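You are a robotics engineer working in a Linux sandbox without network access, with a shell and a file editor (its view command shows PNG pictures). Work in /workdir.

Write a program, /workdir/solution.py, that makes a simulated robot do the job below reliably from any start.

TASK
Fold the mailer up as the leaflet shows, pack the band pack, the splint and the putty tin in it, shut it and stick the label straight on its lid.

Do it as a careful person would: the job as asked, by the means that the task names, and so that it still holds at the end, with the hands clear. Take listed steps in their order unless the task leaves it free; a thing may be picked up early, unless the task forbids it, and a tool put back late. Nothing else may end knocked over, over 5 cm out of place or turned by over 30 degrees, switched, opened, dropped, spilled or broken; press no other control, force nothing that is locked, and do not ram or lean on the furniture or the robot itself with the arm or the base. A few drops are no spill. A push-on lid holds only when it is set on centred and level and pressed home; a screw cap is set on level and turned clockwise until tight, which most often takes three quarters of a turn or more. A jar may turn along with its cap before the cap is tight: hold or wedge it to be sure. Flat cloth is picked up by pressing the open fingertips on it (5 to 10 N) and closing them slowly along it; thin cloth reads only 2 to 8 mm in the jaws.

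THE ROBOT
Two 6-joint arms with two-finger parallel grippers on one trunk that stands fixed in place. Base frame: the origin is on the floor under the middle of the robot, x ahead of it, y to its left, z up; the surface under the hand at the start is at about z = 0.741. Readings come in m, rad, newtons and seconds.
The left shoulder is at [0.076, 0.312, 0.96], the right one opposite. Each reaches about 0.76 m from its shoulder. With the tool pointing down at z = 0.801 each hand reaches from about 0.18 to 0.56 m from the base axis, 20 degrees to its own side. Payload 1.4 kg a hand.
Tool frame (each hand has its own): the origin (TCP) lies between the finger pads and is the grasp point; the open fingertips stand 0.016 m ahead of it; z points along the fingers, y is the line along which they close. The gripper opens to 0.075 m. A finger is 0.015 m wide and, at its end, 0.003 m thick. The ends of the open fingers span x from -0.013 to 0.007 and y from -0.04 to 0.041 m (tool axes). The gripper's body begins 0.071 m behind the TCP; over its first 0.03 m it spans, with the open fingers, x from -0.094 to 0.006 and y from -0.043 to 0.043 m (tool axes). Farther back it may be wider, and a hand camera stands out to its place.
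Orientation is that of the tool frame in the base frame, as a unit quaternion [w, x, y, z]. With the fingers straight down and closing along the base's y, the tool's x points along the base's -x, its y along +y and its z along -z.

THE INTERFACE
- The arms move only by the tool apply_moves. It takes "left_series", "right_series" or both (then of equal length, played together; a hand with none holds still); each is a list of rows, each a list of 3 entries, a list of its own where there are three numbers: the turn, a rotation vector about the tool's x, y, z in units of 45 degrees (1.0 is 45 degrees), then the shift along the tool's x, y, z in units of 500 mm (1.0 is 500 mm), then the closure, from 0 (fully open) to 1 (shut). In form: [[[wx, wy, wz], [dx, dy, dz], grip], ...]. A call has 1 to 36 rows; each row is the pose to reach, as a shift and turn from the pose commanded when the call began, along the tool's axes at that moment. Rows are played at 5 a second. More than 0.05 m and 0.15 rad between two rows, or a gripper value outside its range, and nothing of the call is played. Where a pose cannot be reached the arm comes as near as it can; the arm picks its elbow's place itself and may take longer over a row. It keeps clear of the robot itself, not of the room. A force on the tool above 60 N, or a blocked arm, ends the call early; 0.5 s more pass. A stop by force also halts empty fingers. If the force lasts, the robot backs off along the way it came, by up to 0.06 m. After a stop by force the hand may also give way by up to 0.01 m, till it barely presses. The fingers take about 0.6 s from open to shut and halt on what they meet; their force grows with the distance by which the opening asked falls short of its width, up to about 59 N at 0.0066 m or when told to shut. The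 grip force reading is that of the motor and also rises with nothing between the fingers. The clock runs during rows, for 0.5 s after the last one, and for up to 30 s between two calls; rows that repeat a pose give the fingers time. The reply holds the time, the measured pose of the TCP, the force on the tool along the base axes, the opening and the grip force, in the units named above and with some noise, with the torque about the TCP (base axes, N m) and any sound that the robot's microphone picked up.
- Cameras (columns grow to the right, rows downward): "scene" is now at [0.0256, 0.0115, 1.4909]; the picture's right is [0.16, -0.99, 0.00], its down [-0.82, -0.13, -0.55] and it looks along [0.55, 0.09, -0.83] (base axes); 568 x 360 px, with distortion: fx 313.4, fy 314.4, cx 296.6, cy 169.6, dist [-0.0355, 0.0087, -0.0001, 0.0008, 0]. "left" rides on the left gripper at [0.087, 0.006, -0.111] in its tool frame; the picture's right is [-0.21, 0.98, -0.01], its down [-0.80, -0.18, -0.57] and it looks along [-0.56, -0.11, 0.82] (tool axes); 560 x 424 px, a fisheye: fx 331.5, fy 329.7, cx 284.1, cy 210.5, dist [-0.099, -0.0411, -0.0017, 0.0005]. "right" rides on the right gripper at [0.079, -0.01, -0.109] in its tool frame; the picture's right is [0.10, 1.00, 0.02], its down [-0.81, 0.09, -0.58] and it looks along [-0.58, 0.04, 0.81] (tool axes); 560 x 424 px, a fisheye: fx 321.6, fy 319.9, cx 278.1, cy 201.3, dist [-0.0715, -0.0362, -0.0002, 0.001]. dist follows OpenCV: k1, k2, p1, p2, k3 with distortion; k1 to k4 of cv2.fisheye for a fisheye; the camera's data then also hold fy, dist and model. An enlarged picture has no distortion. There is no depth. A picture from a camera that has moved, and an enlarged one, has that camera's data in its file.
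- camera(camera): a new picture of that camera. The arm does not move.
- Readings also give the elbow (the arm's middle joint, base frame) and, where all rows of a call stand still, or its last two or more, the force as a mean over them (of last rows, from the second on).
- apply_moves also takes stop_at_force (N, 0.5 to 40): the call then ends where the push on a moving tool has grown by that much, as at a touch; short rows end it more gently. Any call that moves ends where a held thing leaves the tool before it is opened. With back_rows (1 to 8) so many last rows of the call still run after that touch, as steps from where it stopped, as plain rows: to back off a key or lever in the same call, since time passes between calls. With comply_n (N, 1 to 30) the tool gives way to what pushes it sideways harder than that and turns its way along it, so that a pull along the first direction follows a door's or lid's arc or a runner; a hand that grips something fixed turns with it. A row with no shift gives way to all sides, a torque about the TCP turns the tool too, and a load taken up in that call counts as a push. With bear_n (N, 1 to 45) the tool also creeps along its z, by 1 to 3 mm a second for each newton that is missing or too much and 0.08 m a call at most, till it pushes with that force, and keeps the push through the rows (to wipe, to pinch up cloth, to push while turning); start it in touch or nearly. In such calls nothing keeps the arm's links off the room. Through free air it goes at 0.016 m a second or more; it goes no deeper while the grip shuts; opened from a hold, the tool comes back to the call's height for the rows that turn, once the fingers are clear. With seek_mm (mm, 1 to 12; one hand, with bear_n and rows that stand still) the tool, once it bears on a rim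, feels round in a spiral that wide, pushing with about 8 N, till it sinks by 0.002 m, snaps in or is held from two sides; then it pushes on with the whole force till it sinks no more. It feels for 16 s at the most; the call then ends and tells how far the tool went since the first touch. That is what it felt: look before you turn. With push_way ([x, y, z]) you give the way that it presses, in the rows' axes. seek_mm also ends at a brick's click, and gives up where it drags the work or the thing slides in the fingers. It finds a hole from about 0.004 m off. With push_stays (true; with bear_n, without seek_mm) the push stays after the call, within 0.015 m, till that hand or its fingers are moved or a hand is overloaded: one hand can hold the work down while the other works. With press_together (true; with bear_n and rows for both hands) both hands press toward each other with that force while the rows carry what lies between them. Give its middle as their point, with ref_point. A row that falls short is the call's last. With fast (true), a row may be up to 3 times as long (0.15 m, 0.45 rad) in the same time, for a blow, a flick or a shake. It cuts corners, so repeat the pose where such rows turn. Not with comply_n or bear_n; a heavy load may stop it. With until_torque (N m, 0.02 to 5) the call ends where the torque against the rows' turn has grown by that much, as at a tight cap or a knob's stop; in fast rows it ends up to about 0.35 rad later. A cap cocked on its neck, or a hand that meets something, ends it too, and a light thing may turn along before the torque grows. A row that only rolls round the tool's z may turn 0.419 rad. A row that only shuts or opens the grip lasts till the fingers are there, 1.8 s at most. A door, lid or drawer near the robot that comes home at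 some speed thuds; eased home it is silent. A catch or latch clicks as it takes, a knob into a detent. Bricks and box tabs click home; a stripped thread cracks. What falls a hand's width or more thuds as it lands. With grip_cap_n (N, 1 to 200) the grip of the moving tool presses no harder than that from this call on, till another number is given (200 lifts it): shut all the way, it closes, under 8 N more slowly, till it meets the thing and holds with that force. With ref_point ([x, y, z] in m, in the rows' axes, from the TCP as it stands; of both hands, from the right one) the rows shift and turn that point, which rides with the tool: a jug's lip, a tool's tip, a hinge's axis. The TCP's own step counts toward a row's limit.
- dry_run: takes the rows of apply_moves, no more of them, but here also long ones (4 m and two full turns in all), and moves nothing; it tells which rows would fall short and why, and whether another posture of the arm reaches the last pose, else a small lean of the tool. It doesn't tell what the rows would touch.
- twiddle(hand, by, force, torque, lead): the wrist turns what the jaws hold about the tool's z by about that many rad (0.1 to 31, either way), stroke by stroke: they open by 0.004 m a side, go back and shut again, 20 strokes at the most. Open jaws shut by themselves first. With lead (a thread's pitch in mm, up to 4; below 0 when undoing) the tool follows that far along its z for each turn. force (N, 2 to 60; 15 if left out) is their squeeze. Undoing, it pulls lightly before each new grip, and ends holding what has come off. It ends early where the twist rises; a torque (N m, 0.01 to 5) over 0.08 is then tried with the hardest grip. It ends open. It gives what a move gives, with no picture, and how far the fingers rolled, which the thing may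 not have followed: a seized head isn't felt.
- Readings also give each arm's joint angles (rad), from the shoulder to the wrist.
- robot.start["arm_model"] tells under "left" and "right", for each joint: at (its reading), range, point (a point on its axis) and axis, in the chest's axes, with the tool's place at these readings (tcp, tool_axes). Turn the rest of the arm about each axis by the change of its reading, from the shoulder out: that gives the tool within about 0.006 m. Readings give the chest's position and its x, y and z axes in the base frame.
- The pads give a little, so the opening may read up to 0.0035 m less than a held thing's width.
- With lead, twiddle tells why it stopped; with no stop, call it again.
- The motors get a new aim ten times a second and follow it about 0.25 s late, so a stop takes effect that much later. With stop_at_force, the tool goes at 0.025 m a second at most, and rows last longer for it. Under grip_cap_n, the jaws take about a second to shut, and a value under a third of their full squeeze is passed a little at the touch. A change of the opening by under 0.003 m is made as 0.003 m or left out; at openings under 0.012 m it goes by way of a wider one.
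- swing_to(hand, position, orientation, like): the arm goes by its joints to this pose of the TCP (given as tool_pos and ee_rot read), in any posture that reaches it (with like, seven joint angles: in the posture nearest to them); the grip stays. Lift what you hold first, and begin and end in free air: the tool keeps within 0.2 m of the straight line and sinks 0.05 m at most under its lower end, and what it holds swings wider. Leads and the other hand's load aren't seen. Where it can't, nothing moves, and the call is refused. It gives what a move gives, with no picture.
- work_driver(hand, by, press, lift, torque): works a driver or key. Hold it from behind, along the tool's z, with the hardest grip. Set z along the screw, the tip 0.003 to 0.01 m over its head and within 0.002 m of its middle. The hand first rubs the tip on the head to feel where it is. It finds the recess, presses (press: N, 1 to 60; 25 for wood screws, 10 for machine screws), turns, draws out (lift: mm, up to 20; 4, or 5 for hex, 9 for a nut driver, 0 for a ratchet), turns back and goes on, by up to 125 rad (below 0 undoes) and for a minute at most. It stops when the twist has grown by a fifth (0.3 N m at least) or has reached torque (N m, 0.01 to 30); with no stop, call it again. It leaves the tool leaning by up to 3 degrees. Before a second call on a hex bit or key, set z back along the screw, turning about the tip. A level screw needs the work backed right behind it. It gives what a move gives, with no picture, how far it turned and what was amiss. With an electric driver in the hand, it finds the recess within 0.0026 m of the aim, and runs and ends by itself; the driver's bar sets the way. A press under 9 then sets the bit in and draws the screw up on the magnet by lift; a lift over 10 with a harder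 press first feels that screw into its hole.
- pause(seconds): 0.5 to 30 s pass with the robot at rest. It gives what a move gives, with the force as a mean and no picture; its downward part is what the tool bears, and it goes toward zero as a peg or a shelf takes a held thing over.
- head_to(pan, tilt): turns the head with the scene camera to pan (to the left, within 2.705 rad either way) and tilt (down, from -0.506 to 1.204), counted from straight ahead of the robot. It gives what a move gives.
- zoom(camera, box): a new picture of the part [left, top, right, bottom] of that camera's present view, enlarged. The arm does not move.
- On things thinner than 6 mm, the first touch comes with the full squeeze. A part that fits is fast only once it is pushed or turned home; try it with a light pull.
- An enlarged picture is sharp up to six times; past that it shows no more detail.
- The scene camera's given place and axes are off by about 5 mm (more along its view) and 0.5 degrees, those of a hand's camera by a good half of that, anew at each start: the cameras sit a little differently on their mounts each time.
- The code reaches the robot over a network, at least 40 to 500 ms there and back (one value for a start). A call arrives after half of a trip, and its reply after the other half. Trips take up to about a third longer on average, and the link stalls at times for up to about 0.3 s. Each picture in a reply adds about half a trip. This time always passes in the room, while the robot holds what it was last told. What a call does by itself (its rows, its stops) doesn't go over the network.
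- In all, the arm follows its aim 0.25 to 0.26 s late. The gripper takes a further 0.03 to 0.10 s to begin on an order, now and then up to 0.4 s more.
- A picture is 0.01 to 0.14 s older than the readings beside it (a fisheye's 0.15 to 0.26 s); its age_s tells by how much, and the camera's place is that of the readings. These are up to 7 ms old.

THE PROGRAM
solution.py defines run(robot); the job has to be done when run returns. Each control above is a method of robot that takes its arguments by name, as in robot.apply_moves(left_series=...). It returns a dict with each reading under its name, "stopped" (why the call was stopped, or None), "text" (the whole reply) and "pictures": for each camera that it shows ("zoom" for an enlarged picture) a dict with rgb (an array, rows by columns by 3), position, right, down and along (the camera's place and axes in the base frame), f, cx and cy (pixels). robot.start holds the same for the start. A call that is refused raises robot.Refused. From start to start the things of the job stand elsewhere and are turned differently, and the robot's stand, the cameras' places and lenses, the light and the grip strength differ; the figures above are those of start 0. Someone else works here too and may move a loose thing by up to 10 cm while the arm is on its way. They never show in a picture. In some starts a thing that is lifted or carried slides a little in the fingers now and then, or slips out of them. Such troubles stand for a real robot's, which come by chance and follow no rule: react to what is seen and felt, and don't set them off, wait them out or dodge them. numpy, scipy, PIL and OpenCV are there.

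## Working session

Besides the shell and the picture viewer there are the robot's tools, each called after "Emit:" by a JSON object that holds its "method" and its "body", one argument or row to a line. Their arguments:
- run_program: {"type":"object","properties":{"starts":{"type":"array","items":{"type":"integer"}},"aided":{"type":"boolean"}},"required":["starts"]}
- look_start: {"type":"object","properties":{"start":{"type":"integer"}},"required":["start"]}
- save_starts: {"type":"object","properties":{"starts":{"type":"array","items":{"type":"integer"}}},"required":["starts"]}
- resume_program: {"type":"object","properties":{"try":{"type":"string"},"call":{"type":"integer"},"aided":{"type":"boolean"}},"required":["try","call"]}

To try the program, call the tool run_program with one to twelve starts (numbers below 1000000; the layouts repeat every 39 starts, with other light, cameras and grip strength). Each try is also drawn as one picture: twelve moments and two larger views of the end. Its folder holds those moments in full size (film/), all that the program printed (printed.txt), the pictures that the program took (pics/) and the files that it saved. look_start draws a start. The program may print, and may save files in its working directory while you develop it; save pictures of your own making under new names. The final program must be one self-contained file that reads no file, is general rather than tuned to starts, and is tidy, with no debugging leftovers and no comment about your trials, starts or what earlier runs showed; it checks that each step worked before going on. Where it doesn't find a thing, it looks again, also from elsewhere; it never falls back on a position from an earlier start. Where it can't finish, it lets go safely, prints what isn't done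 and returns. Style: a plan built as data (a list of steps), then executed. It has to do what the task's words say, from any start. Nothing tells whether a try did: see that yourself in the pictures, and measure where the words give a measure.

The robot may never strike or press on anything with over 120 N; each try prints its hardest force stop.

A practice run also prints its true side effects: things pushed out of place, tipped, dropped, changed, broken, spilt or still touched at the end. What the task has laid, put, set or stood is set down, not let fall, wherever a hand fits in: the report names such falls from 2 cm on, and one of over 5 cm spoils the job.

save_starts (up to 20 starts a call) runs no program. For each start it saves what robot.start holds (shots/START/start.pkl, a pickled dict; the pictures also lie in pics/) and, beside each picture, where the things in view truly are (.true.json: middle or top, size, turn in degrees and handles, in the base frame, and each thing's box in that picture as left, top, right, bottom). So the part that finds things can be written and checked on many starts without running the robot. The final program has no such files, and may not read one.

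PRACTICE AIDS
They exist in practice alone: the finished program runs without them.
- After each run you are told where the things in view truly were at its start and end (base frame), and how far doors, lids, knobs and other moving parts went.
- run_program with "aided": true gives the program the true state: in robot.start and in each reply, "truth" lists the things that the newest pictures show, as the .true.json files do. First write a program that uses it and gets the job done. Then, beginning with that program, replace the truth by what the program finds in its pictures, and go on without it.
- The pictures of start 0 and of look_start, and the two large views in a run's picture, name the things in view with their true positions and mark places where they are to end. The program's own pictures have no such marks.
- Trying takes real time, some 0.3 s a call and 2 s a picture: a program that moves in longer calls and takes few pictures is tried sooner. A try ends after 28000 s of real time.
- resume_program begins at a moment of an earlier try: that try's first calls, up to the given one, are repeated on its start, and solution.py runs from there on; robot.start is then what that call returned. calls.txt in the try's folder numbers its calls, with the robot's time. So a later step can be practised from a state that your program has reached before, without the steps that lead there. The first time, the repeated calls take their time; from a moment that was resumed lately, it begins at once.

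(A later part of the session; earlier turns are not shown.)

Emit:
{"method": "run_program", "body": {
  "starts": [323,279,316,313,327,328,329,331],
  "aided": true
}}

```text
start 323: the program ran to its end; ended at 76 s after 63 calls; force stops 0; side effects: kit label is still touched; picture: runs/163_start323/film.png
truly, at the start (base frame, m): mailer middle [0.41, -0.058, 0.745], turned -108.0 degrees; band pack middle [0.538, 0.242, 0.753], turned -97.0 degrees; mailer inside top [0.414, -0.06, 0.747], turned -108.0 degrees; splint middle [0.329, 0.233, 0.753], turned 97.0 degrees; putty tin middle [0.356, -0.394, 0.753], turned 56.0 degrees; label middle [0.609, -0.357, 0.819], turned -66.0 degrees; mailer right outer wall middle [0.369, -0.187, 0.745], turned to 0.0 degrees (shut 90.0, open 0.0); mailer right wall top middle [0.359, -0.22, 0.745], turned to 0.0 degrees (shut 90.0, open 0.0); mailer right inner wall middle [0.348, -0.253, 0.745], turned to 0.0 degrees (shut 90.0, open 0.0); mailer right front ear middle [0.284, -0.152, 0.745], turned to -0.0 degrees (shut 90.0, open 0.0); mailer front wall middle [0.322, -0.03, 0.745], turned to 0.0 degrees (shut 90.0, open 0.0); mailer right back ear middle [0.459, -0.208, 0.745], turned to 0.0 degrees (shut 90.0, open 0.0); mailer left front ear middle [0.362, 0.091, 0.745], turned to -0.0 degrees (shut 90.0, open 0.0); mailer back wall middle [0.499, -0.087, 0.745], turned to -0.0 degrees (shut 90.0, open 0.0); mailer left outer wall middle [0.451, 0.07, 0.745], turned to 0.0 degrees (shut 90.0, open 0.0); mailer right lid wing middle [0.552, -0.225, 0.745], turned to 0.0 degrees (shut 90.0, open 0.0)
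truly, at the end (base frame, m): mailer middle [0.41, -0.058, 0.745], turned -108.0 degrees; band pack middle [0.538, 0.242, 0.753], turned -97.0 degrees; mailer inside top [0.414, -0.06, 0.747], turned -108.0 degrees; splint middle [0.329, 0.233, 0.753], turned 97.0 degrees; putty tin middle [0.356, -0.394, 0.753], turned 56.0 degrees; label middle [0.619, -0.364, 0.842], turned -64.0 degrees; label feeder middle [0.643, -0.342, 0.781], turned -66.0 degrees; mailer right lid wing middle [0.552, -0.225, 0.745], turned to 0.0 degrees (shut 90.0, open 0.0); mailer right back ear middle [0.459, -0.208, 0.745], turned to 0.0 degrees (shut 90.0, open 0.0); mailer tuck flap middle [0.67, -0.141, 0.745], turned to -0.0 degrees (shut 90.0, open 0.0); mailer right inner wall middle [0.348, -0.253, 0.745], turned to 0.0 degrees (shut 90.0, open 0.0); mailer lid middle [0.586, -0.114, 0.745], turned to -0.0 degrees (shut 90.0, open 0.0); mailer right wall top middle [0.359, -0.22, 0.745], turned to 0.0 degrees (shut 90.0, open 0.0); mailer right outer wall middle [0.369, -0.187, 0.745], turned to 0.0 degrees (shut 90.0, open 0.0); mailer back wall middle [0.499, -0.087, 0.745], turned to -0.0 degrees (shut 90.0, open 0.0); mailer right front ear middle [0.284, -0.152, 0.745], turned to -0.0 degrees (shut 90.0, open 0.0)
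truly, parts that move: mailer right outer wall turns from 90 (shut) to 0 (open) degrees: 0 at the start, 0 to 0 on the way, 0 at the end; mailer right wall top turns from 90 (shut) to 0 (open) degrees: 0 at the start, 0 to 0 on the way, 0 at the end; mailer right inner wall turns from 90 (shut) to 0 (open) degrees: 0 at the start, 0 to 0 on the way, 0 at the end; mailer right front ear turns from 90 (shut) to 0 (open) degrees: -0 at the start, -0 to -0 on the way, -0 at the end; mailer front wall turns from 90 (shut) to 0 (open) degrees: 0 at the start, 0 to 0 on the way, 0 at the end; mailer right back ear turns from 90 (shut) to 0 (open) degrees: 0 at the start, 0 to 0 on the way, 0 at the end; mailer left front ear turns from 90 (shut) to 0 (open) degrees: -0 at the start, -0 to -0 on the way, -0 at the end; mailer back wall turns from 90 (shut) to 0 (open) degrees: -0 at the start, -0 to -0 on the way, -0 at the end

start 279: the program ran to its end; ended at 83 s after 61 calls; force stops 0; side effects: kit label is still touched; picture: runs/163_start279/film.png
truly, at the start (base frame, m): mailer middle [0.417, 0.023, 0.732], turned -132.0 degrees; band pack middle [0.52, 0.394, 0.74], turned -135.0 degrees; mailer inside top [0.42, 0.02, 0.734], turned -132.0 degrees; splint middle [0.449, -0.295, 0.74], turned 82.0 degrees; putty tin middle [0.624, 0.264, 0.74], turned -108.0 degrees; label middle [0.619, -0.255, 0.806], turned -116.0 degrees; mailer right wall top middle [0.304, -0.104, 0.732], turned to 0.0 degrees (shut 90.0, open 0.0); mailer right inner wall middle [0.281, -0.129, 0.732], turned to 0.0 degrees (shut 90.0, open 0.0); mailer right outer wall middle [0.327, -0.078, 0.732], turned to 0.0 degrees (shut 90.0, open 0.0); mailer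 right back ear middle [0.401, -0.133, 0.732], turned to 0.0 degrees (shut 90.0, open 0.0); mailer right front ear middle [0.264, -0.011, 0.732], turned to -0.0 degrees (shut 90.0, open 0.0); mailer right lid wing middle [0.479, -0.187, 0.732], turned to 0.0 degrees (shut 90.0, open 0.0); mailer back wall middle [0.487, -0.039, 0.732], turned to -0.0 degrees (shut 90.0, open 0.0); mailer front wall middle [0.348, 0.085, 0.732], turned to 0.0 degrees (shut 90.0, open 0.0); mailer lid middle [0.555, -0.1, 0.732], turned to -0.0 degrees (shut 90.0, open 0.0); mailer tuck flap middle [0.62, -0.159, 0.732], turned to -0.0 degrees (shut 90.0, open 0.0)
truly, at the end (base frame, m): mailer middle [0.417, 0.023, 0.732], turned -132.0 degrees; band pack middle [0.52, 0.394, 0.74], turned -135.0 degrees; mailer inside top [0.42, 0.02, 0.734], turned -132.0 degrees; splint middle [0.449, -0.295, 0.74], turned 82.0 degrees; putty tin middle [0.624, 0.264, 0.74], turned -108.0 degrees; label middle [0.627, -0.254, 0.827], turned -113.0 degrees; label feeder middle [0.652, -0.272, 0.768], turned -116.0 degrees; mailer right lid wing middle [0.479, -0.187, 0.732], turned to 0.0 degrees (shut 90.0, open 0.0); mailer tuck flap middle [0.62, -0.159, 0.732], turned to -0.0 degrees (shut 90.0, open 0.0); mailer lid middle [0.555, -0.1, 0.732], turned to -0.0 degrees (shut 90.0, open 0.0); mailer right back ear middle [0.401, -0.133, 0.732], turned to 0.0 degrees (shut 90.0, open 0.0); mailer back wall middle [0.487, -0.039, 0.732], turned to -0.0 degrees (shut 90.0, open 0.0); mailer left lid wing middle [0.633, -0.015, 0.732], turned to 0.0 degrees (shut 90.0, open 0.0); mailer right outer wall middle [0.327, -0.078, 0.732], turned to 0.0 degrees (shut 90.0, open 0.0); mailer right wall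 top middle [0.304, -0.104, 0.732], turned to 0.0 degrees (shut 90.0, open 0.0); mailer right inner wall middle [0.281, -0.129, 0.732], turned to 0.0 degrees (shut 90.0, open 0.0)
truly, parts that move: mailer right wall top turns from 90 (shut) to 0 (open) degrees: 0 at the start, 0 to 0 on the way, 0 at the end; mailer right inner wall turns from 90 (shut) to 0 (open) degrees: 0 at the start, 0 to 0 on the way, 0 at the end; mailer right outer wall turns from 90 (shut) to 0 (open) degrees: 0 at the start, 0 to 0 on the way, 0 at the end; mailer right back ear turns from 90 (shut) to 0 (open) degrees: 0 at the start, 0 to 0 on the way, 0 at the end; mailer right front ear turns from 90 (shut) to 0 (open) degrees: -0 at the start, -0 to -0 on the way, -0 at the end; mailer right lid wing turns from 90 (shut) to 0 (open) degrees: 0 at the start, 0 to 0 on the way, 0 at the end; mailer back wall turns from 90 (shut) to 0 (open) degrees: -0 at the start, -0 to -0 on the way, -0 at the end; mailer front wall turns from 90 (shut) to 0 (open) degrees: 0 at the start, 0 to 0 on the way, 0 at the end

start 316: the program ran to its end; ended at 72 s after 62 calls; force stops 0; side effects: kit label is still touched; picture: runs/163_start316/film.png
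truly, at the start (base frame, m): mailer middle [0.344, 0.091, 0.734], turned -80.0 degrees; band pack middle [0.456, -0.191, 0.742], turned 62.0 degrees; mailer inside top [0.348, 0.091, 0.736], turned -80.0 degrees; splint middle [0.515, 0.325, 0.742], turned 17.0 degrees; putty tin middle [0.323, 0.367, 0.742], turned -177.0 degrees; label middle [0.605, -0.108, 0.808], turned -70.0 degrees; mailer right front ear middle [0.275, -0.051, 0.734], turned to -0.0 degrees (shut 90.0, open 0.0); mailer left wall top middle [0.315, 0.258, 0.734], turned to 0.0 degrees (shut 90.0, open 0.0); mailer left outer wall middle [0.321, 0.224, 0.734], turned to 0.0 degrees (shut 90.0, open 0.0); mailer left inner wall middle [0.309, 0.292, 0.734], turned to 0.0 degrees (shut 90.0, open 0.0); mailer right outer wall middle [0.367, -0.042, 0.734], turned to 0.0 degrees (shut 90.0, open 0.0); mailer left front ear middle [0.232, 0.201, 0.734], turned to -0.0 degrees (shut 90.0, open 0.0); mailer right wall top middle [0.373, -0.077, 0.734], turned to 0.0 degrees (shut 90.0, open 0.0); mailer left back ear middle [0.412, 0.232, 0.734], turned to 0.0 degrees (shut 90.0, open 0.0); mailer front wall middle [0.252, 0.075, 0.734], turned to 0.0 degrees (shut 90.0, open 0.0); mailer right inner wall middle [0.379, -0.11, 0.734], turned to 0.0 degrees (shut 90.0, open 0.0)
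truly, at the end (base frame, m): mailer middle [0.344, 0.091, 0.734], turned -80.0 degrees; band pack middle [0.456, -0.191, 0.742], turned 62.0 degrees; mailer inside top [0.348, 0.091, 0.736], turned -80.0 degrees; splint middle [0.515, 0.325, 0.742], turned 17.0 degrees; putty tin middle [0.323, 0.367, 0.742], turned -177.0 degrees; label middle [0.616, -0.108, 0.831], turned -67.0 degrees; label feeder middle [0.64, -0.096, 0.77], turned -70.0 degrees; mailer right lid wing middle [0.546, 0.009, 0.734], turned to 0.0 degrees (shut 90.0, open 0.0); mailer right back ear middle [0.456, -0.019, 0.734], turned to 0.0 degrees (shut 90.0, open 0.0); mailer right inner wall middle [0.379, -0.11, 0.734], turned to 0.0 degrees (shut 90.0, open 0.0); mailer right wall top middle [0.373, -0.077, 0.734], turned to 0.0 degrees (shut 90.0, open 0.0); mailer right outer wall middle [0.367, -0.042, 0.734], turned to 0.0 degrees (shut 90.0, open 0.0); mailer left inner wall middle [0.309, 0.292, 0.734], turned to 0.0 degrees (shut 90.0, open 0.0); mailer lid middle [0.526, 0.122, 0.734], turned to -0.0 degrees (shut 90.0, open 0.0); mailer tuck flap middle [0.612, 0.137, 0.734], turned to -0.0 degrees (shut 90.0, open 0.0); mailer back wall middle [0.436, 0.107, 0.734], turned to -0.0 degrees (shut 90.0, open 0.0)
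truly, parts that move: mailer right front ear turns from 90 (shut) to 0 (open) degrees: -0 at the start, -0 to -0 on the way, -0 at the end; mailer left wall top turns from 90 (shut) to 0 (open) degrees: 0 at the start, 0 to 0 on the way, 0 at the end; mailer left outer wall turns from 90 (shut) to 0 (open) degrees: 0 at the start, 0 to 0 on the way, 0 at the end; mailer left inner wall turns from 90 (shut) to 0 (open) degrees: 0 at the start, 0 to 0 on the way, 0 at the end; mailer right outer wall turns from 90 (shut) to 0 (open) degrees: 0 at the start, 0 to 0 on the way, 0 at the end; mailer left front ear turns from 90 (shut) to 0 (open) degrees: -0 at the start, -0 to -0 on the way, -0 at the end; mailer right wall top turns from 90 (shut) to 0 (open) degrees: 0 at the start, 0 to 0 on the way, 0 at the end; mailer left back ear turns from 90 (shut) to 0 (open) degrees: 0 at the start, 0 to 0 on the way, 0 at the end

start 313: the program ran to its end; ended at 92 s after 63 calls; force stops 0; side effects: kit label is still touched; picture: runs/163_start313/film.png
truly, at the start (base frame, m): mailer middle [0.412, -0.062, 0.74], turned -66.0 degrees; band pack middle [0.319, -0.31, 0.748], turned -82.0 degrees; mailer inside top [0.415, -0.06, 0.741], turned -66.0 degrees; splint middle [0.418, 0.254, 0.748], turned 110.0 degrees; putty tin middle [0.541, 0.322, 0.748], turned 31.0 degrees; label middle [0.663, -0.359, 0.813], turned -105.0 degrees; mailer left wall top middle [0.342, 0.093, 0.74], turned to 0.0 degrees (shut 90.0, open 0.0); mailer left inner wall middle [0.328, 0.124, 0.74], turned to 0.0 degrees (shut 90.0, open 0.0); mailer right front ear middle [0.38, -0.216, 0.74], turned to -0.0 degrees (shut 90.0, open 0.0); mailer left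 outer wall middle [0.356, 0.061, 0.74], turned to 0.0 degrees (shut 90.0, open 0.0); mailer left front ear middle [0.276, 0.017, 0.74], turned to -0.0 degrees (shut 90.0, open 0.0); mailer front wall middle [0.327, -0.1, 0.74], turned to 0.0 degrees (shut 90.0, open 0.0); mailer right outer wall middle [0.467, -0.185, 0.74], turned to 0.0 degrees (shut 90.0, open 0.0); mailer left back ear middle [0.443, 0.092, 0.74], turned to 0.0 degrees (shut 90.0, open 0.0); mailer right wall top middle [0.481, -0.217, 0.74], turned to 0.0 degrees (shut 90.0, open 0.0); mailer right inner wall middle [0.495, -0.248, 0.74], turned to 0.0 degrees (shut 90.0, open 0.0)
truly, at the end (base frame, m): mailer middle [0.412, -0.062, 0.74], turned -66.0 degrees; band pack middle [0.319, -0.31, 0.748], turned -82.0 degrees; mailer inside top [0.415, -0.06, 0.741], turned -66.0 degrees; splint middle [0.418, 0.254, 0.748], turned 110.0 degrees; putty tin middle [0.541, 0.322, 0.748], turned 31.0 degrees; label middle [0.675, -0.365, 0.841], turned -101.0 degrees; label feeder middle [0.699, -0.369, 0.776], turned -105.0 degrees; mailer right inner wall middle [0.495, -0.248, 0.74], turned to 0.0 degrees (shut 90.0, open 0.0); mailer right wall top middle [0.481, -0.217, 0.74], turned to 0.0 degrees (shut 90.0, open 0.0); mailer right outer wall middle [0.467, -0.185, 0.74], turned to 0.0 degrees (shut 90.0, open 0.0); mailer right back ear middle [0.547, -0.141, 0.74], turned to 0.0 degrees (shut 90.0, open 0.0); mailer right front ear middle [0.38, -0.216, 0.74], turned to -0.0 degrees (shut 90.0, open 0.0); mailer right lid wing middle [0.628, -0.092, 0.74], turned to 0.0 degrees (shut 90.0, open 0.0); mailer back wall middle [0.497, -0.024, 0.74], turned to -0.0 degrees (shut 90.0, open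 0.0); mailer lid middle [0.58, 0.013, 0.74], turned to -0.0 degrees (shut 90.0, open 0.0); mailer left inner wall middle [0.328, 0.124, 0.74], turned to 0.0 degrees (shut 90.0, open 0.0)
truly, parts that move: mailer left wall top turns from 90 (shut) to 0 (open) degrees: 0 at the start, 0 to 0 on the way, 0 at the end; mailer left inner wall turns from 90 (shut) to 0 (open) degrees: 0 at the start, 0 to 0 on the way, 0 at the end; mailer right front ear turns from 90 (shut) to 0 (open) degrees: -0 at the start, -0 to -0 on the way, -0 at the end; mailer left outer wall turns from 90 (shut) to 0 (open) degrees: 0 at the start, 0 to 0 on the way, 0 at the end; mailer left front ear turns from 90 (shut) to 0 (open) degrees: -0 at the start, -0 to -0 on the way, -0 at the end; mailer front wall turns from 90 (shut) to 0 (open) degrees: 0 at the start, 0 to 0 on the way, 0 at the end; mailer right outer wall turns from 90 (shut) to 0 (open) degrees: 0 at the start, 0 to 0 on the way, 0 at the end; mailer left back ear turns from 90 (shut) to 0 (open) degrees: 0 at the start, 0 to 0 on the way, 0 at the end

start 327: the program ran to its end; ended at 76 s after 66 calls; force stops 0; side effects: kit label is still touched; picture: runs/163_start327/film.png
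truly, at the start (base frame, m): mailer middle [0.323, 0.014, 0.736], turned -93.0 degrees; band pack middle [0.309, -0.443, 0.743], turned 134.0 degrees; mailer inside top [0.327, 0.014, 0.737], turned -93.0 degrees; splint middle [0.568, 0.254, 0.743], turned -26.0 degrees; putty tin middle [0.444, 0.223, 0.743], turned 19.0 degrees; label middle [0.553, -0.284, 0.809], turned -55.0 degrees; mailer right inner wall middle [0.312, -0.19, 0.736], turned to 0.0 degrees (shut 90.0, open 0.0); mailer right wall top middle [0.314, -0.155, 0.736], turned to 0.0 degrees (shut 90.0, open 0.0); mailer right outer wall middle [0.316, -0.121, 0.736], turned to 0.0 degrees (shut 90.0, open 0.0); mailer right back ear middle [0.408, -0.118, 0.736], turned to 0.0 degrees (shut 90.0, open 0.0); mailer left outer wall middle [0.33, 0.149, 0.736], turned to 0.0 degrees (shut 90.0, open 0.0); mailer left wall top middle [0.332, 0.184, 0.736], turned to 0.0 degrees (shut 90.0, open 0.0); mailer left front ear middle [0.238, 0.146, 0.736], turned to -0.0 degrees (shut 90.0, open 0.0); mailer right front ear middle [0.225, -0.108, 0.736], turned to -0.0 degrees (shut 90.0, open 0.0); mailer left back ear middle [0.421, 0.137, 0.736], turned to 0.0 degrees (shut 90.0, open 0.0); mailer front wall middle [0.23, 0.019, 0.736], turned to 0.0 degrees (shut 90.0, open 0.0)
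truly, at the end (base frame, m): mailer middle [0.323, 0.014, 0.736], turned -93.0 degrees; band pack middle [0.309, -0.443, 0.743], turned 134.0 degrees; mailer inside top [0.327, 0.014, 0.737], turned -93.0 degrees; splint middle [0.568, 0.254, 0.743], turned -26.0 degrees; putty tin middle [0.444, 0.223, 0.743], turned 19.0 degrees; label middle [0.559, -0.285, 0.829], turned -52.0 degrees; label feeder middle [0.584, -0.262, 0.772], turned -55.0 degrees; mailer right lid wing middle [0.502, -0.111, 0.736], turned to 0.0 degrees (shut 90.0, open 0.0); mailer right back ear middle [0.408, -0.118, 0.736], turned to 0.0 degrees (shut 90.0, open 0.0); mailer right inner wall middle [0.312, -0.19, 0.736], turned to 0.0 degrees (shut 90.0, open 0.0); mailer right wall top middle [0.314, -0.155, 0.736], turned to 0.0 degrees (shut 90.0, open 0.0); mailer right outer wall middle [0.316, -0.121, 0.736], turned to 0.0 degrees (shut 90.0, open 0.0); mailer left inner wall middle [0.334, 0.218, 0.736], turned to 0.0 degrees (shut 90.0, open 0.0); mailer tuck flap middle [0.595, 0.0, 0.736], turned to -0.0 degrees (shut 90.0, open 0.0); mailer lid middle [0.507, 0.004, 0.736], turned to -0.0 degrees (shut 90.0, open 0.0); mailer left wall top middle [0.332, 0.184, 0.736], turned to 0.0 degrees (shut 90.0, open 0.0)
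truly, parts that move: mailer right inner wall turns from 90 (shut) to 0 (open) degrees: 0 at the start, 0 to 0 on the way, 0 at the end; mailer right wall top turns from 90 (shut) to 0 (open) degrees: 0 at the start, 0 to 0 on the way, 0 at the end; mailer right outer wall turns from 90 (shut) to 0 (open) degrees: 0 at the start, 0 to 0 on the way, 0 at the end; mailer right back ear turns from 90 (shut) to 0 (open) degrees: 0 at the start, 0 to 0 on the way, 0 at the end; mailer left outer wall turns from 90 (shut) to 0 (open) degrees: 0 at the start, 0 to 0 on the way, 0 at the end; mailer left wall top turns from 90 (shut) to 0 (open) degrees: 0 at the start, 0 to 0 on the way, 0 at the end; mailer left front ear turns from 90 (shut) to 0 (open) degrees: -0 at the start, -0 to -0 on the way, -0 at the end; mailer right front ear turns from 90 (shut) to 0 (open) degrees: -0 at the start, -0 to -0 on the way, -0 at the end

start 328: the program ran to its end; ended at 92 s after 61 calls; force stops 0; side effects: kit label is still touched; picture: runs/163_start328/film.png
truly, at the start (base frame, m): mailer middle [0.389, -0.086, 0.738], turned -90.0 degrees; band pack middle [0.492, 0.205, 0.745], turned 34.0 degrees; mailer inside top [0.393, -0.086, 0.739], turned -90.0 degrees; splint middle [0.321, -0.378, 0.745], turned 49.0 degrees; putty tin middle [0.342, 0.283, 0.745], turned 126.0 degrees; label middle [0.514, -0.319, 0.811], turned -111.0 degrees; mailer right front ear middle [0.297, -0.214, 0.738], turned to -0.0 degrees (shut 90.0, open 0.0); mailer right outer wall middle [0.389, -0.221, 0.738], turned to 0.0 degrees (shut 90.0, open 0.0); mailer right wall top middle [0.389, -0.256, 0.738], turned to 0.0 degrees (shut 90.0, open 0.0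); mailer right inner wall middle [0.389, -0.291, 0.738], turned to 0.0 degrees (shut 90.0, open 0.0); mailer front wall middle [0.296, -0.086, 0.738], turned to 0.0 degrees (shut 90.0, open 0.0); mailer right back ear middle [0.481, -0.214, 0.738], turned to 0.0 degrees (shut 90.0, open 0.0); mailer left front ear middle [0.297, 0.041, 0.738], turned to -0.0 degrees (shut 90.0, open 0.0); mailer back wall middle [0.482, -0.086, 0.738], turned to -0.0 degrees (shut 90.0, open 0.0); mailer left outer wall middle [0.389, 0.049, 0.738], turned to 0.0 degrees (shut 90.0, open 0.0); mailer left wall top middle [0.389, 0.083, 0.738], turned to 0.0 degrees (shut 90.0, open 0.0)
truly, at the end (base frame, m): mailer middle [0.389, -0.086, 0.738], turned -90.0 degrees; band pack middle [0.492, 0.205, 0.745], turned 34.0 degrees; mailer inside top [0.393, -0.086, 0.739], turned -90.0 degrees; splint middle [0.321, -0.378, 0.745], turned 49.0 degrees; putty tin middle [0.342, 0.283, 0.745], turned 126.0 degrees; label middle [0.52, -0.32, 0.83], turned -107.0 degrees; label feeder middle [0.548, -0.333, 0.774], turned -110.0 degrees; mailer right inner wall middle [0.389, -0.291, 0.738], turned to 0.0 degrees (shut 90.0, open 0.0); mailer right wall top middle [0.389, -0.256, 0.738], turned to 0.0 degrees (shut 90.0, open 0.0); mailer right back ear middle [0.481, -0.214, 0.738], turned to 0.0 degrees (shut 90.0, open 0.0); mailer right outer wall middle [0.389, -0.221, 0.738], turned to 0.0 degrees (shut 90.0, open 0.0); mailer right lid wing middle [0.575, -0.202, 0.738], turned to 0.0 degrees (shut 90.0, open 0.0); mailer right front ear middle [0.297, -0.214, 0.738], turned to -0.0 degrees (shut 90.0, open 0.0); mailer back wall middle [0.482, -0.086, 0.738], turned to -0.0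 degrees (shut 90.0, open 0.0); mailer lid middle [0.574, -0.086, 0.738], turned to -0.0 degrees (shut 90.0, open 0.0); mailer front wall middle [0.296, -0.086, 0.738], turned to 0.0 degrees (shut 90.0, open 0.0)
truly, parts that move: mailer right front ear turns from 90 (shut) to 0 (open) degrees: -0 at the start, -0 to -0 on the way, -0 at the end; mailer right outer wall turns from 90 (shut) to 0 (open) degrees: 0 at the start, 0 to 0 on the way, 0 at the end; mailer right wall top turns from 90 (shut) to 0 (open) degrees: 0 at the start, 0 to 0 on the way, 0 at the end; mailer right inner wall turns from 90 (shut) to 0 (open) degrees: 0 at the start, 0 to 0 on the way, 0 at the end; mailer front wall turns from 90 (shut) to 0 (open) degrees: 0 at the start, 0 to 0 on the way, 0 at the end; mailer right back ear turns from 90 (shut) to 0 (open) degrees: 0 at the start, 0 to 0 on the way, 0 at the end; mailer left front ear turns from 90 (shut) to 0 (open) degrees: -0 at the start, -0 to -0 on the way, -0 at the end; mailer back wall turns from 90 (shut) to 0 (open) degrees: -0 at the start, -0 to -0 on the way, -0 at the end

start 329: the program ran to its end; ended at 82 s after 61 calls; force stops 0; side effects: kit label is still touched; picture: runs/163_start329/film.png
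truly, at the start (base frame, m): mailer middle [0.421, -0.007, 0.745], turned -99.0 degrees; band pack middle [0.514, -0.39, 0.752], turned 62.0 degrees; mailer inside top [0.425, -0.008, 0.746], turned -99.0 degrees; splint middle [0.333, 0.254, 0.753], turned 40.0 degrees; putty tin middle [0.465, 0.385, 0.753], turned 88.0 degrees; label middle [0.66, -0.263, 0.818], turned -116.0 degrees; mailer left front ear middle [0.351, 0.134, 0.745], turned to -0.0 degrees (shut 90.0, open 0.0); mailer front wall middle [0.329, 0.008, 0.745], turned to 0.0 degrees (shut 90.0, open 0.0); mailer left outer wall middle [0.443, 0.126, 0.745], turned to 0.0 degrees (shut 90.0, open 0.0); mailer left wall top middle [0.449, 0.161, 0.745], turned to 0.0 degrees (shut 90.0, open 0.0); mailer left inner wall middle [0.454, 0.194, 0.745], turned to 0.0 degrees (shut 90.0, open 0.0); mailer left back ear middle [0.532, 0.104, 0.745], turned to 0.0 degrees (shut 90.0, open 0.0); mailer right front ear middle [0.31, -0.118, 0.745], turned to -0.0 degrees (shut 90.0, open 0.0); mailer back wall middle [0.513, -0.022, 0.745], turned to -0.0 degrees (shut 90.0, open 0.0); mailer right outer wall middle [0.399, -0.14, 0.745], turned to 0.0 degrees (shut 90.0, open 0.0); mailer right inner wall middle [0.387, -0.208, 0.745], turned to 0.0 degrees (shut 90.0, open 0.0)
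truly, at the end (base frame, m): mailer middle [0.421, -0.007, 0.745], turned -99.0 degrees; band pack middle [0.514, -0.39, 0.752], turned 62.0 degrees; mailer inside top [0.425, -0.008, 0.746], turned -99.0 degrees; splint middle [0.333, 0.254, 0.753], turned 40.0 degrees; putty tin middle [0.465, 0.385, 0.753], turned 88.0 degrees; label middle [0.669, -0.262, 0.843], turned -113.0 degrees; label feeder middle [0.694, -0.279, 0.781], turned -116.0 degrees; mailer right lid wing middle [0.585, -0.151, 0.745], turned to 0.0 degrees (shut 90.0, open 0.0); mailer right back ear middle [0.491, -0.148, 0.745], turned to 0.0 degrees (shut 90.0, open 0.0); mailer right inner wall middle [0.387, -0.208, 0.745], turned to 0.0 degrees (shut 90.0, open 0.0); mailer right wall top middle [0.393, -0.175, 0.745], turned to 0.0 degrees (shut 90.0, open 0.0); mailer tuck flap middle [0.69, -0.052, 0.745], turned to -0.0 degrees (shut 90.0, open 0.0); mailer lid middle [0.603, -0.037, 0.745], turned to -0.0 degrees (shut 90.0, open 0.0); mailer right outer wall middle [0.399, -0.14, 0.745], turned to 0.0 degrees (shut 90.0, open 0.0); mailer back wall middle [0.513, -0.022, 0.745], turned to -0.0 degrees (shut 90.0, open 0.0); mailer right front ear middle [0.31, -0.118, 0.745], turned to -0.0 degrees (shut 90.0, open 0.0)
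truly, parts that move: mailer left front ear turns from 90 (shut) to 0 (open) degrees: -0 at the start, -0 to -0 on the way, -0 at the end; mailer front wall turns from 90 (shut) to 0 (open) degrees: 0 at the start, 0 to 0 on the way, 0 at the end; mailer left outer wall turns from 90 (shut) to 0 (open) degrees: 0 at the start, 0 to 0 on the way, 0 at the end; mailer left wall top turns from 90 (shut) to 0 (open) degrees: 0 at the start, 0 to 0 on the way, 0 at the end; mailer left inner wall turns from 90 (shut) to 0 (open) degrees: 0 at the start, 0 to 0 on the way, 0 at the end; mailer left back ear turns from 90 (shut) to 0 (open) degrees: 0 at the start, 0 to 0 on the way, 0 at the end; mailer right front ear turns from 90 (shut) to 0 (open) degrees: -0 at the start, -0 to -0 on the way, -0 at the end; mailer back wall turns from 90 (shut) to 0 (open) degrees: -0 at the start, -0 to -0 on the way, -0 at the end

start 331: the program ran to its end; ended at 90 s after 60 calls; force stops 0; side effects: kit label is still touched; picture: runs/163_start331/film.png
truly, at the start (base frame, m): mailer middle [0.377, -0.01, 0.736], turned -115.0 degrees; band pack middle [0.332, 0.357, 0.743], turned -116.0 degrees; mailer inside top [0.381, -0.012, 0.737], turned -115.0 degrees; splint middle [0.232, -0.329, 0.743], turned 60.0 degrees; putty tin middle [0.226, 0.34, 0.743], turned -111.0 degrees; label middle [0.539, -0.277, 0.809], turned -121.0 degrees; mailer left front ear middle [0.347, 0.144, 0.736], turned to -0.0 degrees (shut 90.0, open 0.0); mailer front wall middle [0.293, 0.029, 0.736], turned to 0.0 degrees (shut 90.0, open 0.0); mailer left outer wall middle [0.434, 0.113, 0.736], turned to 0.0 degrees (shut 90.0, open 0.0); mailer left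 wall top middle [0.448, 0.145, 0.736], turned to 0.0 degrees (shut 90.0, open 0.0); mailer right wall top middle [0.307, -0.164, 0.736], turned to 0.0 degrees (shut 90.0, open 0.0); mailer right outer wall middle [0.321, -0.133, 0.736], turned to 0.0 degrees (shut 90.0, open 0.0); mailer left inner wall middle [0.462, 0.176, 0.736], turned to 0.0 degrees (shut 90.0, open 0.0); mailer right inner wall middle [0.292, -0.195, 0.736], turned to 0.0 degrees (shut 90.0, open 0.0); mailer right front ear middle [0.241, -0.088, 0.736], turned to -0.0 degrees (shut 90.0, open 0.0); mailer right back ear middle [0.408, -0.164, 0.736], turned to 0.0 degrees (shut 90.0, open 0.0)
truly, at the end (base frame, m): mailer middle [0.377, -0.01, 0.736], turned -115.0 degrees; band pack middle [0.332, 0.357, 0.743], turned -116.0 degrees; mailer inside top [0.381, -0.012, 0.737], turned -115.0 degrees; splint middle [0.232, -0.329, 0.743], turned 60.0 degrees; putty tin middle [0.226, 0.34, 0.743], turned -111.0 degrees; label middle [0.546, -0.277, 0.829], turned -118.0 degrees; label feeder middle [0.57, -0.297, 0.772], turned -121.0 degrees; mailer right lid wing middle [0.498, -0.192, 0.736], turned to 0.0 degrees (shut 90.0, open 0.0); mailer right back ear middle [0.408, -0.164, 0.736], turned to 0.0 degrees (shut 90.0, open 0.0); mailer right inner wall middle [0.292, -0.195, 0.736], turned to 0.0 degrees (shut 90.0, open 0.0); mailer lid middle [0.545, -0.087, 0.736], turned to -0.0 degrees (shut 90.0, open 0.0); mailer right wall top middle [0.307, -0.164, 0.736], turned to 0.0 degrees (shut 90.0, open 0.0); mailer tuck flap middle [0.625, -0.123, 0.736], turned to -0.0 degrees (shut 90.0, open 0.0); mailer right outer wall middle [0.321, -0.133, 0.736], turned to 0.0 degrees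 (shut 90.0, open 0.0); mailer back wall middle [0.462, -0.049, 0.736], turned to -0.0 degrees (shut 90.0, open 0.0); mailer right front ear middle [0.241, -0.088, 0.736], turned to -0.0 degrees (shut 90.0, open 0.0)
truly, parts that move: mailer left front ear turns from 90 (shut) to 0 (open) degrees: -0 at the start, -0 to -0 on the way, -0 at the end; mailer front wall turns from 90 (shut) to 0 (open) degrees: 0 at the start, 0 to 0 on the way, 0 at the end; mailer left outer wall turns from 90 (shut) to 0 (open) degrees: 0 at the start, 0 to 0 on the way, 0 at the end; mailer left wall top turns from 90 (shut) to 0 (open) degrees: 0 at the start, 0 to 0 on the way, 0 at the end; mailer right wall top turns from 90 (shut) to 0 (open) degrees: 0 at the start, 0 to 0 on the way, 0 at the end; mailer right outer wall turns from 90 (shut) to 0 (open) degrees: 0 at the start, 0 to 0 on the way, 0 at the end; mailer left inner wall turns from 90 (shut) to 0 (open) degrees: 0 at the start, 0 to 0 on the way, 0 at the end; mailer right inner wall turns from 90 (shut) to 0 (open) degrees: 0 at the start, 0 to 0 on the way, 0 at the end
```

```bash
cd /workdir; for d in runs/163_*; do echo $d $(grep -h "BLANK\|LABEL" $d/log.txt | grep -o "err[^]]*]\|dz[-0-9.]*") $(grep -c "NOT FOUND" $d/log.txt); tail -3 $d/log.txt | cut -c1-130; done
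```

```text
runs/163_start279 err[1 -4] dz0.4 err[-3 -4] dz0.2 0
   MOVED label [82s] [8 1 14] 3 
5 #61 tip [36 -23 41] z [-21 93 -28] y [16 -25 -94] F [0 -0 -1] lab [-4 7 18] 22
OFF at 5
runs/163_start313 err[2 -5] dz5.2 err[1 -5] dz5.4 0
   MOVED label [92s] [11 -6 21] 4 
5 #63 tip [41 -18 52] z [-21 93 -26] y [-20 22 94] F [0 -1 -2] lab [3 13 25] 27
OFF at 5
runs/163_start316 err[-3 -8] dz18.5 err[-5 -9] dz18.5 0
   MOVED label [72s] [10 0 16] 3 
5 #62 tip [44 -20 44] z [-7 95 -26] y [-22 24 94] F [1 -1 -2] lab [4 10 20] 23
OFF at 5
runs/163_start323 err[-5 -5] dz4.6 err[-9 -6] dz4.6 0
   MOVED label [76s] [10 -8 15] 2 
5 #63 tip [48 -23 41] z [7 96 -25] y [-27 25 92] F [0 -0 -1] lab [10 6 22] 22
OFF at 5
runs/163_start327 err[1 -3] dz-0.9 err[2 -1] dz-0.4 0
5 #64 tip [43 -28 30] z [-8 94 -31] y [-23 28 92] F [-0 -0 -2] lab [4 4 17] 16
6 #66 tip [44 -28 31] z [-8 94 -31] y [-24 28 92] F [-2 -1 -1] lab [4 4 18] 17
OFF at 6
runs/163_start328 err[2 0] dz-5.2 err[0 1] dz-5.1 0
   MOVED label [91s] [5 1 10] 3 
5 #61 tip [39 -25 33] z [8 92 -36] y [17 -37 -90] F [2 -0 -2] lab [-2 6 14] 16
OFF at 5
runs/163_start329 err[0 3] dz-0.0 err[3 8] dz0.1 0
   MOVED label [82s] [4 0 11] 3 
5 #61 tip [33 -22 47] z [-22 93 -27] y [15 -24 -95] F [1 -1 -1] lab [-4 7 22] 26
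OFF at 5
runs/163_start331 err[-1 -6] dz1.3 err[-4 -6] dz1.3 0
   MOVED label [89s] [7 1 13] 2 
5 #60 tip [37 -25 35] z [-20 92 -29] y [14 -27 -94] F [-1 -1 -1] lab [-4 6 15] 20
OFF at 5
```

```bash
cd /workdir; for s in 323 327 316; do grep "^[0-9] #" runs/163_start$s/log.txt; done; python3 tools/pic.py 163_start323:57,59,61,63 163_start327:58,60,62,64 cols=4 scale=.7
```

```text
2 #57 tip [42 -34 2] z [6 98 -9] y [0 9 99] F [-2 -0 1] lab [0 0 0] 0
3 #59 tip [40 -32 10] z [6 93 -32] y [-1 33 93] F [-0 -1 -3] lab [0 0 4] 0
4 #61 tip [41 -33 15] z [6 94 -31] y [-9 32 93] F [1 -2 -3] lab [-1 0 7] 7
5 #63 tip [48 -23 41] z [7 96 -25] y [-27 25 92] F [0 -0 -1] lab [10 6 22] 22
2 #58 tip [41 -34 1] z [-7 98 -10] y [0 10 98] F [-4 -1 2] lab [0 0 0] 0
3 #60 tip [40 -33 7] z [-8 93 -33] y [-0 33 93] F [-1 -1 -3] lab [-1 1 3] 0
4 #62 tip [39 -32 11] z [-9 93 -33] y [-8 32 93] F [-2 -2 -2] lab [-1 1 6] 4
5 #64 tip [43 -28 30] z [-8 94 -31] y [-23 28 92] F [-0 -0 -2] lab [4 4 17] 16
6 #66 tip [44 -28 31] z [-8 94 -31] y [-24 28 92] F [-2 -1 -1] lab [4 4 18] 17
2 #56 tip [42 -34 5] z [-7 97 -20] y [-0 20 97] F [-2 -5 4] lab [0 0 0] 0
3 #58 tip [42 -32 10] z [-7 93 -32] y [-0 32 94] F [-0 -3 -2] lab [0 0 2] 0
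4 #60 tip [42 -32 14] z [-6 93 -33] y [-9 32 93] F [-1 -4 -3] lab [0 1 4] 1
5 #62 tip [44 -20 44] z [-7 95 -26] y [-22 24 94] F [1 -1 -2] lab [4 10 20] 23
```

View /workdir/tmp/m.png

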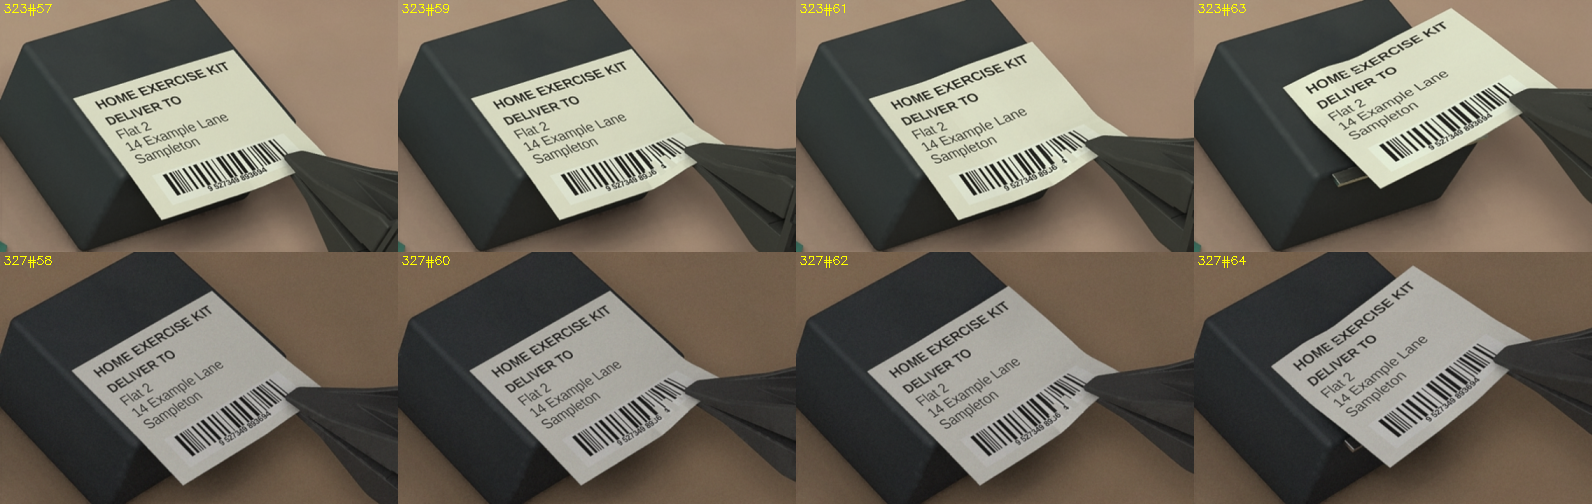

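```bash
cd /workdir; sed -n '1,2p' runs/161_start323/calls.txt; grep -n -B1 -A1 "zoom\|camera" runs/161_start323/calls.txt | awk '$2+0>1300 || $3+0>1300' | head -24; python3 - <<E
import pickle
print([s['call'] for s in pickle.load(open('/workdir/runs/161_start323/snaps.pkl','rb'))])
E
```

```text
1 3.4 s apply_moves
2 6.0 s apply_moves
624-624 1322.8 s apply_moves
625:625 1322.9 s zoom
626:626 1323.5 s zoom
627:627 1323.6 s camera
628:628 1323.8 s zoom
629-629 1330.3 s apply_moves
630-630 1331.3 s pause
631:631 1331.4 s camera
632-632 1332.8 s apply_moves
649-649 1369.2 s pause
650:650 1369.2 s camera
651:651 1369.4 s zoom
652-652 1371.0 s apply_moves
707-707 1443.3 s apply_moves
708:708 1443.4 s zoom
709:709 1443.7 s camera
710:710 1443.9 s zoom
711:711 1444.3 s camera
712-712 1445.8 s head_to
713-713 1446.9 s pause
714:714 1446.9 s camera
715:715 1447.0 s zoom
716:716 1447.4 s camera
717:717 1447.6 s zoom
[547, 563, 579, 596]
```

```bash
cd /workdir; cat > exp/pf.py <<'E'
def go(b):
    b.angles.update(lid=90,tuck=100);b.seen.update(b.angles);find_mailer(b);find_label(b)
    frame=inverse(b.mailer)@b.label
    more=[(42,-33,12,20,-12,(0,0,5.5)),(42,-33,12,20,-24,(0,0,5.5)),(42,-33,12,20,0,(0,0,5.5)),(42,-33,12,20,12,(0,0,5.5)),(42,-33,12,20,-12,(0,2,5)),(42,-33,12,20,-12,(-2,0,5)),(42,-33,12,20,-12,(2,0,5)),(42,-33,12,4,-12,(0,0,5)),(42,-33,12,35,-12,(0,0,5)),(42,-33,12,20,-12,(0,0,8))]
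    stops=label_peeling(frame)[:6]+[corner_grasp(frame,(x,y,z),slope,roll,force=frame[:3,:3]@f,speed=0.02) for x,y,z,slope,roll,f in more]
    st=b.plan('right',stops);st.poses[:6]=plan_labelling(b)[0].poses[:6]
    b.play(b.begin(st)[:1]);b.home_in('right',st.poses[1]);hand_shot(b,'right','grasp');b.rig.grip('right',1)
    Li=inverse(b.label);a=b.arms['right'];c0=np.array(TRUTH['label']['centre'])
    for k in range(2,len(stops)):
        if k>2: b.play(st[k:k+1])
        b.eyes.close_up(b.label[:3,3],.1,.07);t=TRUTH['label'];tip=apply(Li@a.at,TIP)*1e3
        log(k,'#%d'%NOW[1],'tip',tip,'z',(Li@a.at)[:3,2]*99,'y',(Li@a.at)[:3,1]*99,'F',Li[:3,:3]@a.force,'lab',Li[:3,:3]@(t['centre']-c0)*1e3,t['tilt'])
        if k==5: hand_shot(b,'right','pull')
        if tip[2]>30: log('OFF at',k);break
E
sh r.sh 161_start323 596 pf
```

```text
(no output)
```

Emit:
{"method": "resume_program", "body": {
  "try": "161_start323",
  "call": 626,
  "aided": true
}}

```text
start 323: the program ran to its end; ended at 1355 s after 30 calls; force stops 0; side effects: kit label feed tipped; kit label is still touched; picture: runs/164_start323/film.png
truly, at the start (base frame, m): mailer middle [0.41, -0.058, 0.745], turned -108.0 degrees; band pack middle [0.538, 0.242, 0.753], turned -97.0 degrees; mailer inside top [0.414, -0.06, 0.747], turned -108.0 degrees; splint middle [0.329, 0.233, 0.753], turned 97.0 degrees; putty tin middle [0.356, -0.394, 0.753], turned 56.0 degrees; label middle [0.609, -0.357, 0.819], turned -66.0 degrees; mailer right outer wall middle [0.369, -0.187, 0.745], turned to 0.0 degrees (shut 90.0, open 0.0); mailer right wall top middle [0.359, -0.22, 0.745], turned to 0.0 degrees (shut 90.0, open 0.0); mailer right inner wall middle [0.348, -0.253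, 0.745], turned to 0.0 degrees (shut 90.0, open 0.0); mailer right front ear middle [0.284, -0.152, 0.745], turned to -0.0 degrees (shut 90.0, open 0.0); mailer front wall middle [0.322, -0.03, 0.745], turned to 0.0 degrees (shut 90.0, open 0.0); mailer right back ear middle [0.459, -0.208, 0.745], turned to 0.0 degrees (shut 90.0, open 0.0); mailer left front ear middle [0.362, 0.091, 0.745], turned to -0.0 degrees (shut 90.0, open 0.0); mailer back wall middle [0.499, -0.087, 0.745], turned to -0.0 degrees (shut 90.0, open 0.0); mailer left outer wall middle [0.451, 0.07, 0.745], turned to 0.0 degrees (shut 90.0, open 0.0); mailer right lid wing middle [0.552, -0.225, 0.745], turned to 0.0 degrees (shut 90.0, open 0.0)
truly, at the end (base frame, m): label middle [0.629, -0.453, 0.855], turned 107.0 degrees; label feeder middle [0.673, -0.391, 0.804], turned -126.0 degrees; mailer left wall top middle [0.416, 0.142, 0.809], turned to 79.9 degrees (shut 90.0, open 0.0); mailer left outer wall middle [0.415, 0.145, 0.777], turned to 89.6 degrees (shut 90.0, open 0.0); mailer right wall top middle [0.418, -0.058, 0.809], turned to 80.6 degrees (shut 90.0, open 0.0); mailer left inner wall middle [0.416, 0.138, 0.778], turned to 99.4 degrees (shut 90.0, open 0.0); mailer right outer wall middle [0.418, -0.062, 0.777], turned to 89.6 degrees (shut 90.0, open 0.0); mailer right inner wall middle [0.418, -0.055, 0.778], turned to 98.6 degrees (shut 90.0, open 0.0)
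truly, parts that move: mailer right outer wall turns from 90 (shut) to 0 (open) degrees: 0 at the start, 0 to 89.6 on the way, 89.6 at the end; mailer right wall top turns from 90 (shut) to 0 (open) degrees: 0 at the start, 0 to 80.6 on the way, 80.6 at the end; mailer right inner wall turns from 90 (shut) to 0 (open) degrees: 0 at the start, 0 to 98.6 on the way, 98.6 at the end; mailer right front ear turns from 90 (shut) to 0 (open) degrees: -0 at the start, -0 to -0 on the way, -0 at the end; mailer front wall turns from 90 (shut) to 0 (open) degrees: 0 at the start, 0 to 89.4 on the way, 89.2 at the end; mailer right back ear turns from 90 (shut) to 0 (open) degrees: 0 at the start, 0 to 0 on the way, 0 at the end; mailer left front ear turns from 90 (shut) to 0 (open) degrees: -0 at the start, -0 to 89.5 on the way, 89.5 at the end; mailer back wall turns from 90 (shut) to 0 (open) degrees: -0 at the start, -0 to 91.2 on the way, 91.2 at the end
```

```bash
cd /workdir; cat runs/164_start323/log.txt | cut -c1-150; grep zoom runs/164_start323/calls.txt | tail -16 | cut -d' ' -f1 | tr '\n' ' '
```

```text
  SEEN [1328s] [412 36 748] -90 err[-5 -6] -0.9 c[94] 0s | lid=90 Lw=83(!89)
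  LABEL [600 -363 823] -67 err[-9 -6] -0.8 dz4.4
2 #616 tip [41 -33 7] z [7 96 -21] y [1 -21 -97] F [-4 -6 2] lab [0 0 0] 0
3 #618 tip [41 -33 11] z [6 94 -32] y [1 -32 -94] F [-2 -0 -2] lab [0 0 2] 0
4 #620 tip [40 -32 13] z [6 93 -33] y [1 -33 -93] F [-1 -2 -7] lab [0 0 2] 0
5 #622 tip [40 -32 13] z [6 93 -33] y [1 -33 -93] F [3 2 -8] lab [0 0 2] 0
   MOVED label [1355s] [19 -96 31] 173 
6 #626 tip [55 -27 47] z [8 96 -24] y [-28 25 91] F [-0 -1 -0] lab [96 -19 33] 102
OFF at 6
513 523 539 563 579 596 597 625 626 635 637 646 648 650 652 656 
```

```bash
cd /workdir; cat p.sh; cat f.sh fs.sh; grep -n "def rsnap" -A14 tools/*.py | head -50; ls fk* -d 2>/dev/null | head -3
```

```text
cd /workdir; (echo "import sys;sys.path[:0]=['tools','.']"; echo "from fsn import *"; echo "S.log=lambda *a:0"; cat) > tmp/t.py; python3 tmp/t.py
# kinematic stand-in on some layouts, two at a time; logs in tmp/f<start>/log.txt
cd /workdir; cp solution.py tmp/solution_f.py; export S=solution_f; echo "$@" | tr ' ' '\n' | OMP_NUM_THREADS=1 OPENBLAS_NUM_THREADS=1 xargs -P2 -I{} sh -c 'D=/workdir/tmp/f{} timeout 500 python3 tools/fake.py {} > tmp/f{}.out 2>&1'
# summary of stand-in logs
for n in "$@"; do f=/workdir/tmp/f$n/log.txt; echo "$n: s$(grep -c SLIDE $f) d$(grep -c DRAG $f) c$(grep -c CARRY $f) $(grep END $f | cut -d' ' -f2,7) $(awk '/^STEP/{s=$4"-"$6$7} /not at/{c[s]++} END{for(k in c) printf "%s:%d ",k,c[k]}' $f) $(grep -E 'PRINT|CRASH' $f | grep -v 'Not done' | cut -c7-130 | sed 's/Could not //; s/ of its stroke//' | uniq | head -2 | tr '\n' '|')"; done
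tools/fsn.py:14:def rsnap(run,what,k=0):
tools/fsn.py-15-    L=[l for l in open(f'/workdir/runs/{run}/log.txt') if l.startswith('STEP')];i=[j for j,l in enumerate(L) if what in l][k]
tools/fsn.py-16-    s=pickle.load(open(f'/workdir/runs/{run}/snaps.pkl','rb'))[i];b=bench(int(run.split('start')[1])%39);vars(b).update(s['bench']);b.items={n:Item(**i) for n,i in b.items.items()}
tools/fsn.py-17-    for h,a in b.arms.items(): a.errors,a.mount=s['arms'][h]
tools/fsn.py-18-    return b
```

```bash
cd /workdir; cat tools/fsn.py; sh b.sh; sh p.sh <<E
import glob
def roll_of(b,T):
    R=(inverse(b.label)@T)[:3,:3];y=R[:,1]*np.sign(R[2,1]);return round(math.atan2(y[0],y[2])/DEG),round(math.asin(-R[2,2])/DEG),int(np.sign(R[2,1]))
for n in range(39):
    try: b=fsnap(n,'shut the lid')
    except Exception as e: print(n,'nosnap');continue
    try:
        p,l,_=plan_labelling(b);print(n,[roll_of(b,T) for T in p.poses[[2,5]]],end=' | ')
    except Trouble as e: print(n,e)
E
```

```text
import sys;sys.path.insert(0,'tools')
from top import *
from solution import *
from builtins import print
def fsnap(st,what,k=0):
    L=[l for l in open(f'/workdir/tmp/f{st}/log.txt') if l.startswith('STEP')];i=[j for j,l in enumerate(L) if what in l][k]
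    s=pickle.load(open(f'/workdir/tmp/f{st}/snaps.pkl','rb'))[i];b=bench(st);vars(b).update(s['bench']);b.items={n:Item(**i) for n,i in b.items.items()};return b
if __name__=='__main__':
  S.log=lambda *a:'why z' in str(a[0]) and print(*a)
  for st,what,act in ((13,'stand the back',raise_back),(23,'stand the back',raise_back),(36,'stand the back',raise_back),(12,'tuck',fold_tuck)):
    b=fsnap(st,what,-1 if st==12 else 0);print(st,pstr(b.mailer))
    try: act(b,0)
    except Trouble as e: print(e)
def rsnap(run,what,k=0):
    L=[l for l in open(f'/workdir/runs/{run}/log.txt') if l.startswith('STEP')];i=[j for j,l in enumerate(L) if what in l][k]
    s=pickle.load(open(f'/workdir/runs/{run}/snaps.pkl','rb'))[i];b=bench(int(run.split('start')[1])%39);vars(b).update(s['bench']);b.items={n:Item(**i) for n,i in b.items.items()}
    for h,a in b.arms.items(): a.errors,a.mount=s['arms'][h]
    return b
0 [(0, 6, -1), (0, 20, -1)] | 1 [(0, 13, -1), (-13, 21, -1)] | 2 [(0, 13, -1), (-13, 21, -1)] | 3 [(0, 6, -1), (-6, 20, -1)] | 4 nosnap
5 [(0, 20, -1), (-6, 20, -1)] | 6 nosnap
7 [(0, 11, 1), (-13, 23, 1)] | 8 nosnap
9 nosnap
10 [(0, 20, -1), (-13, 26, -1)] | 11 nosnap
12 [(0, 6, -1), (-13, 21, -1)] | 13 [(0, 20, -1), (-6, 20, -1)] | 14 nosnap
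15 nosnap
16 nosnap
17 nosnap
18 [(0, 12, 1), (-13, 23, 1)] | 19 nosnap
20 [(0, 19, -1), (-13, 21, -1)] | 21 nosnap
22 [(0, 13, -1), (-13, 21, -1)] | 23 [(0, 19, -1), (-13, 29, -1)] | 24 nosnap
25 [(0, 6, -1), (-13, 21, -1)] | 26 [(0, 13, -1), (-13, 21, -1)] | 27 [(0, 13, -1), (-6, 20, -1)] | 28 nosnap
29 nosnap
30 nosnap
31 [(0, 20, -1), (-7, 27, -1)] | 32 nosnap
33 nosnap
34 [(0, 13, -1), (0, 20, -1)] | 35 [(0, 13, -1), (-13, 21, -1)] | 36 [(0, 13, -1), (-13, 21, -1)] | 37 nosnap
38 [(0, 12, -1), (-13, 23, -1)] | 
```

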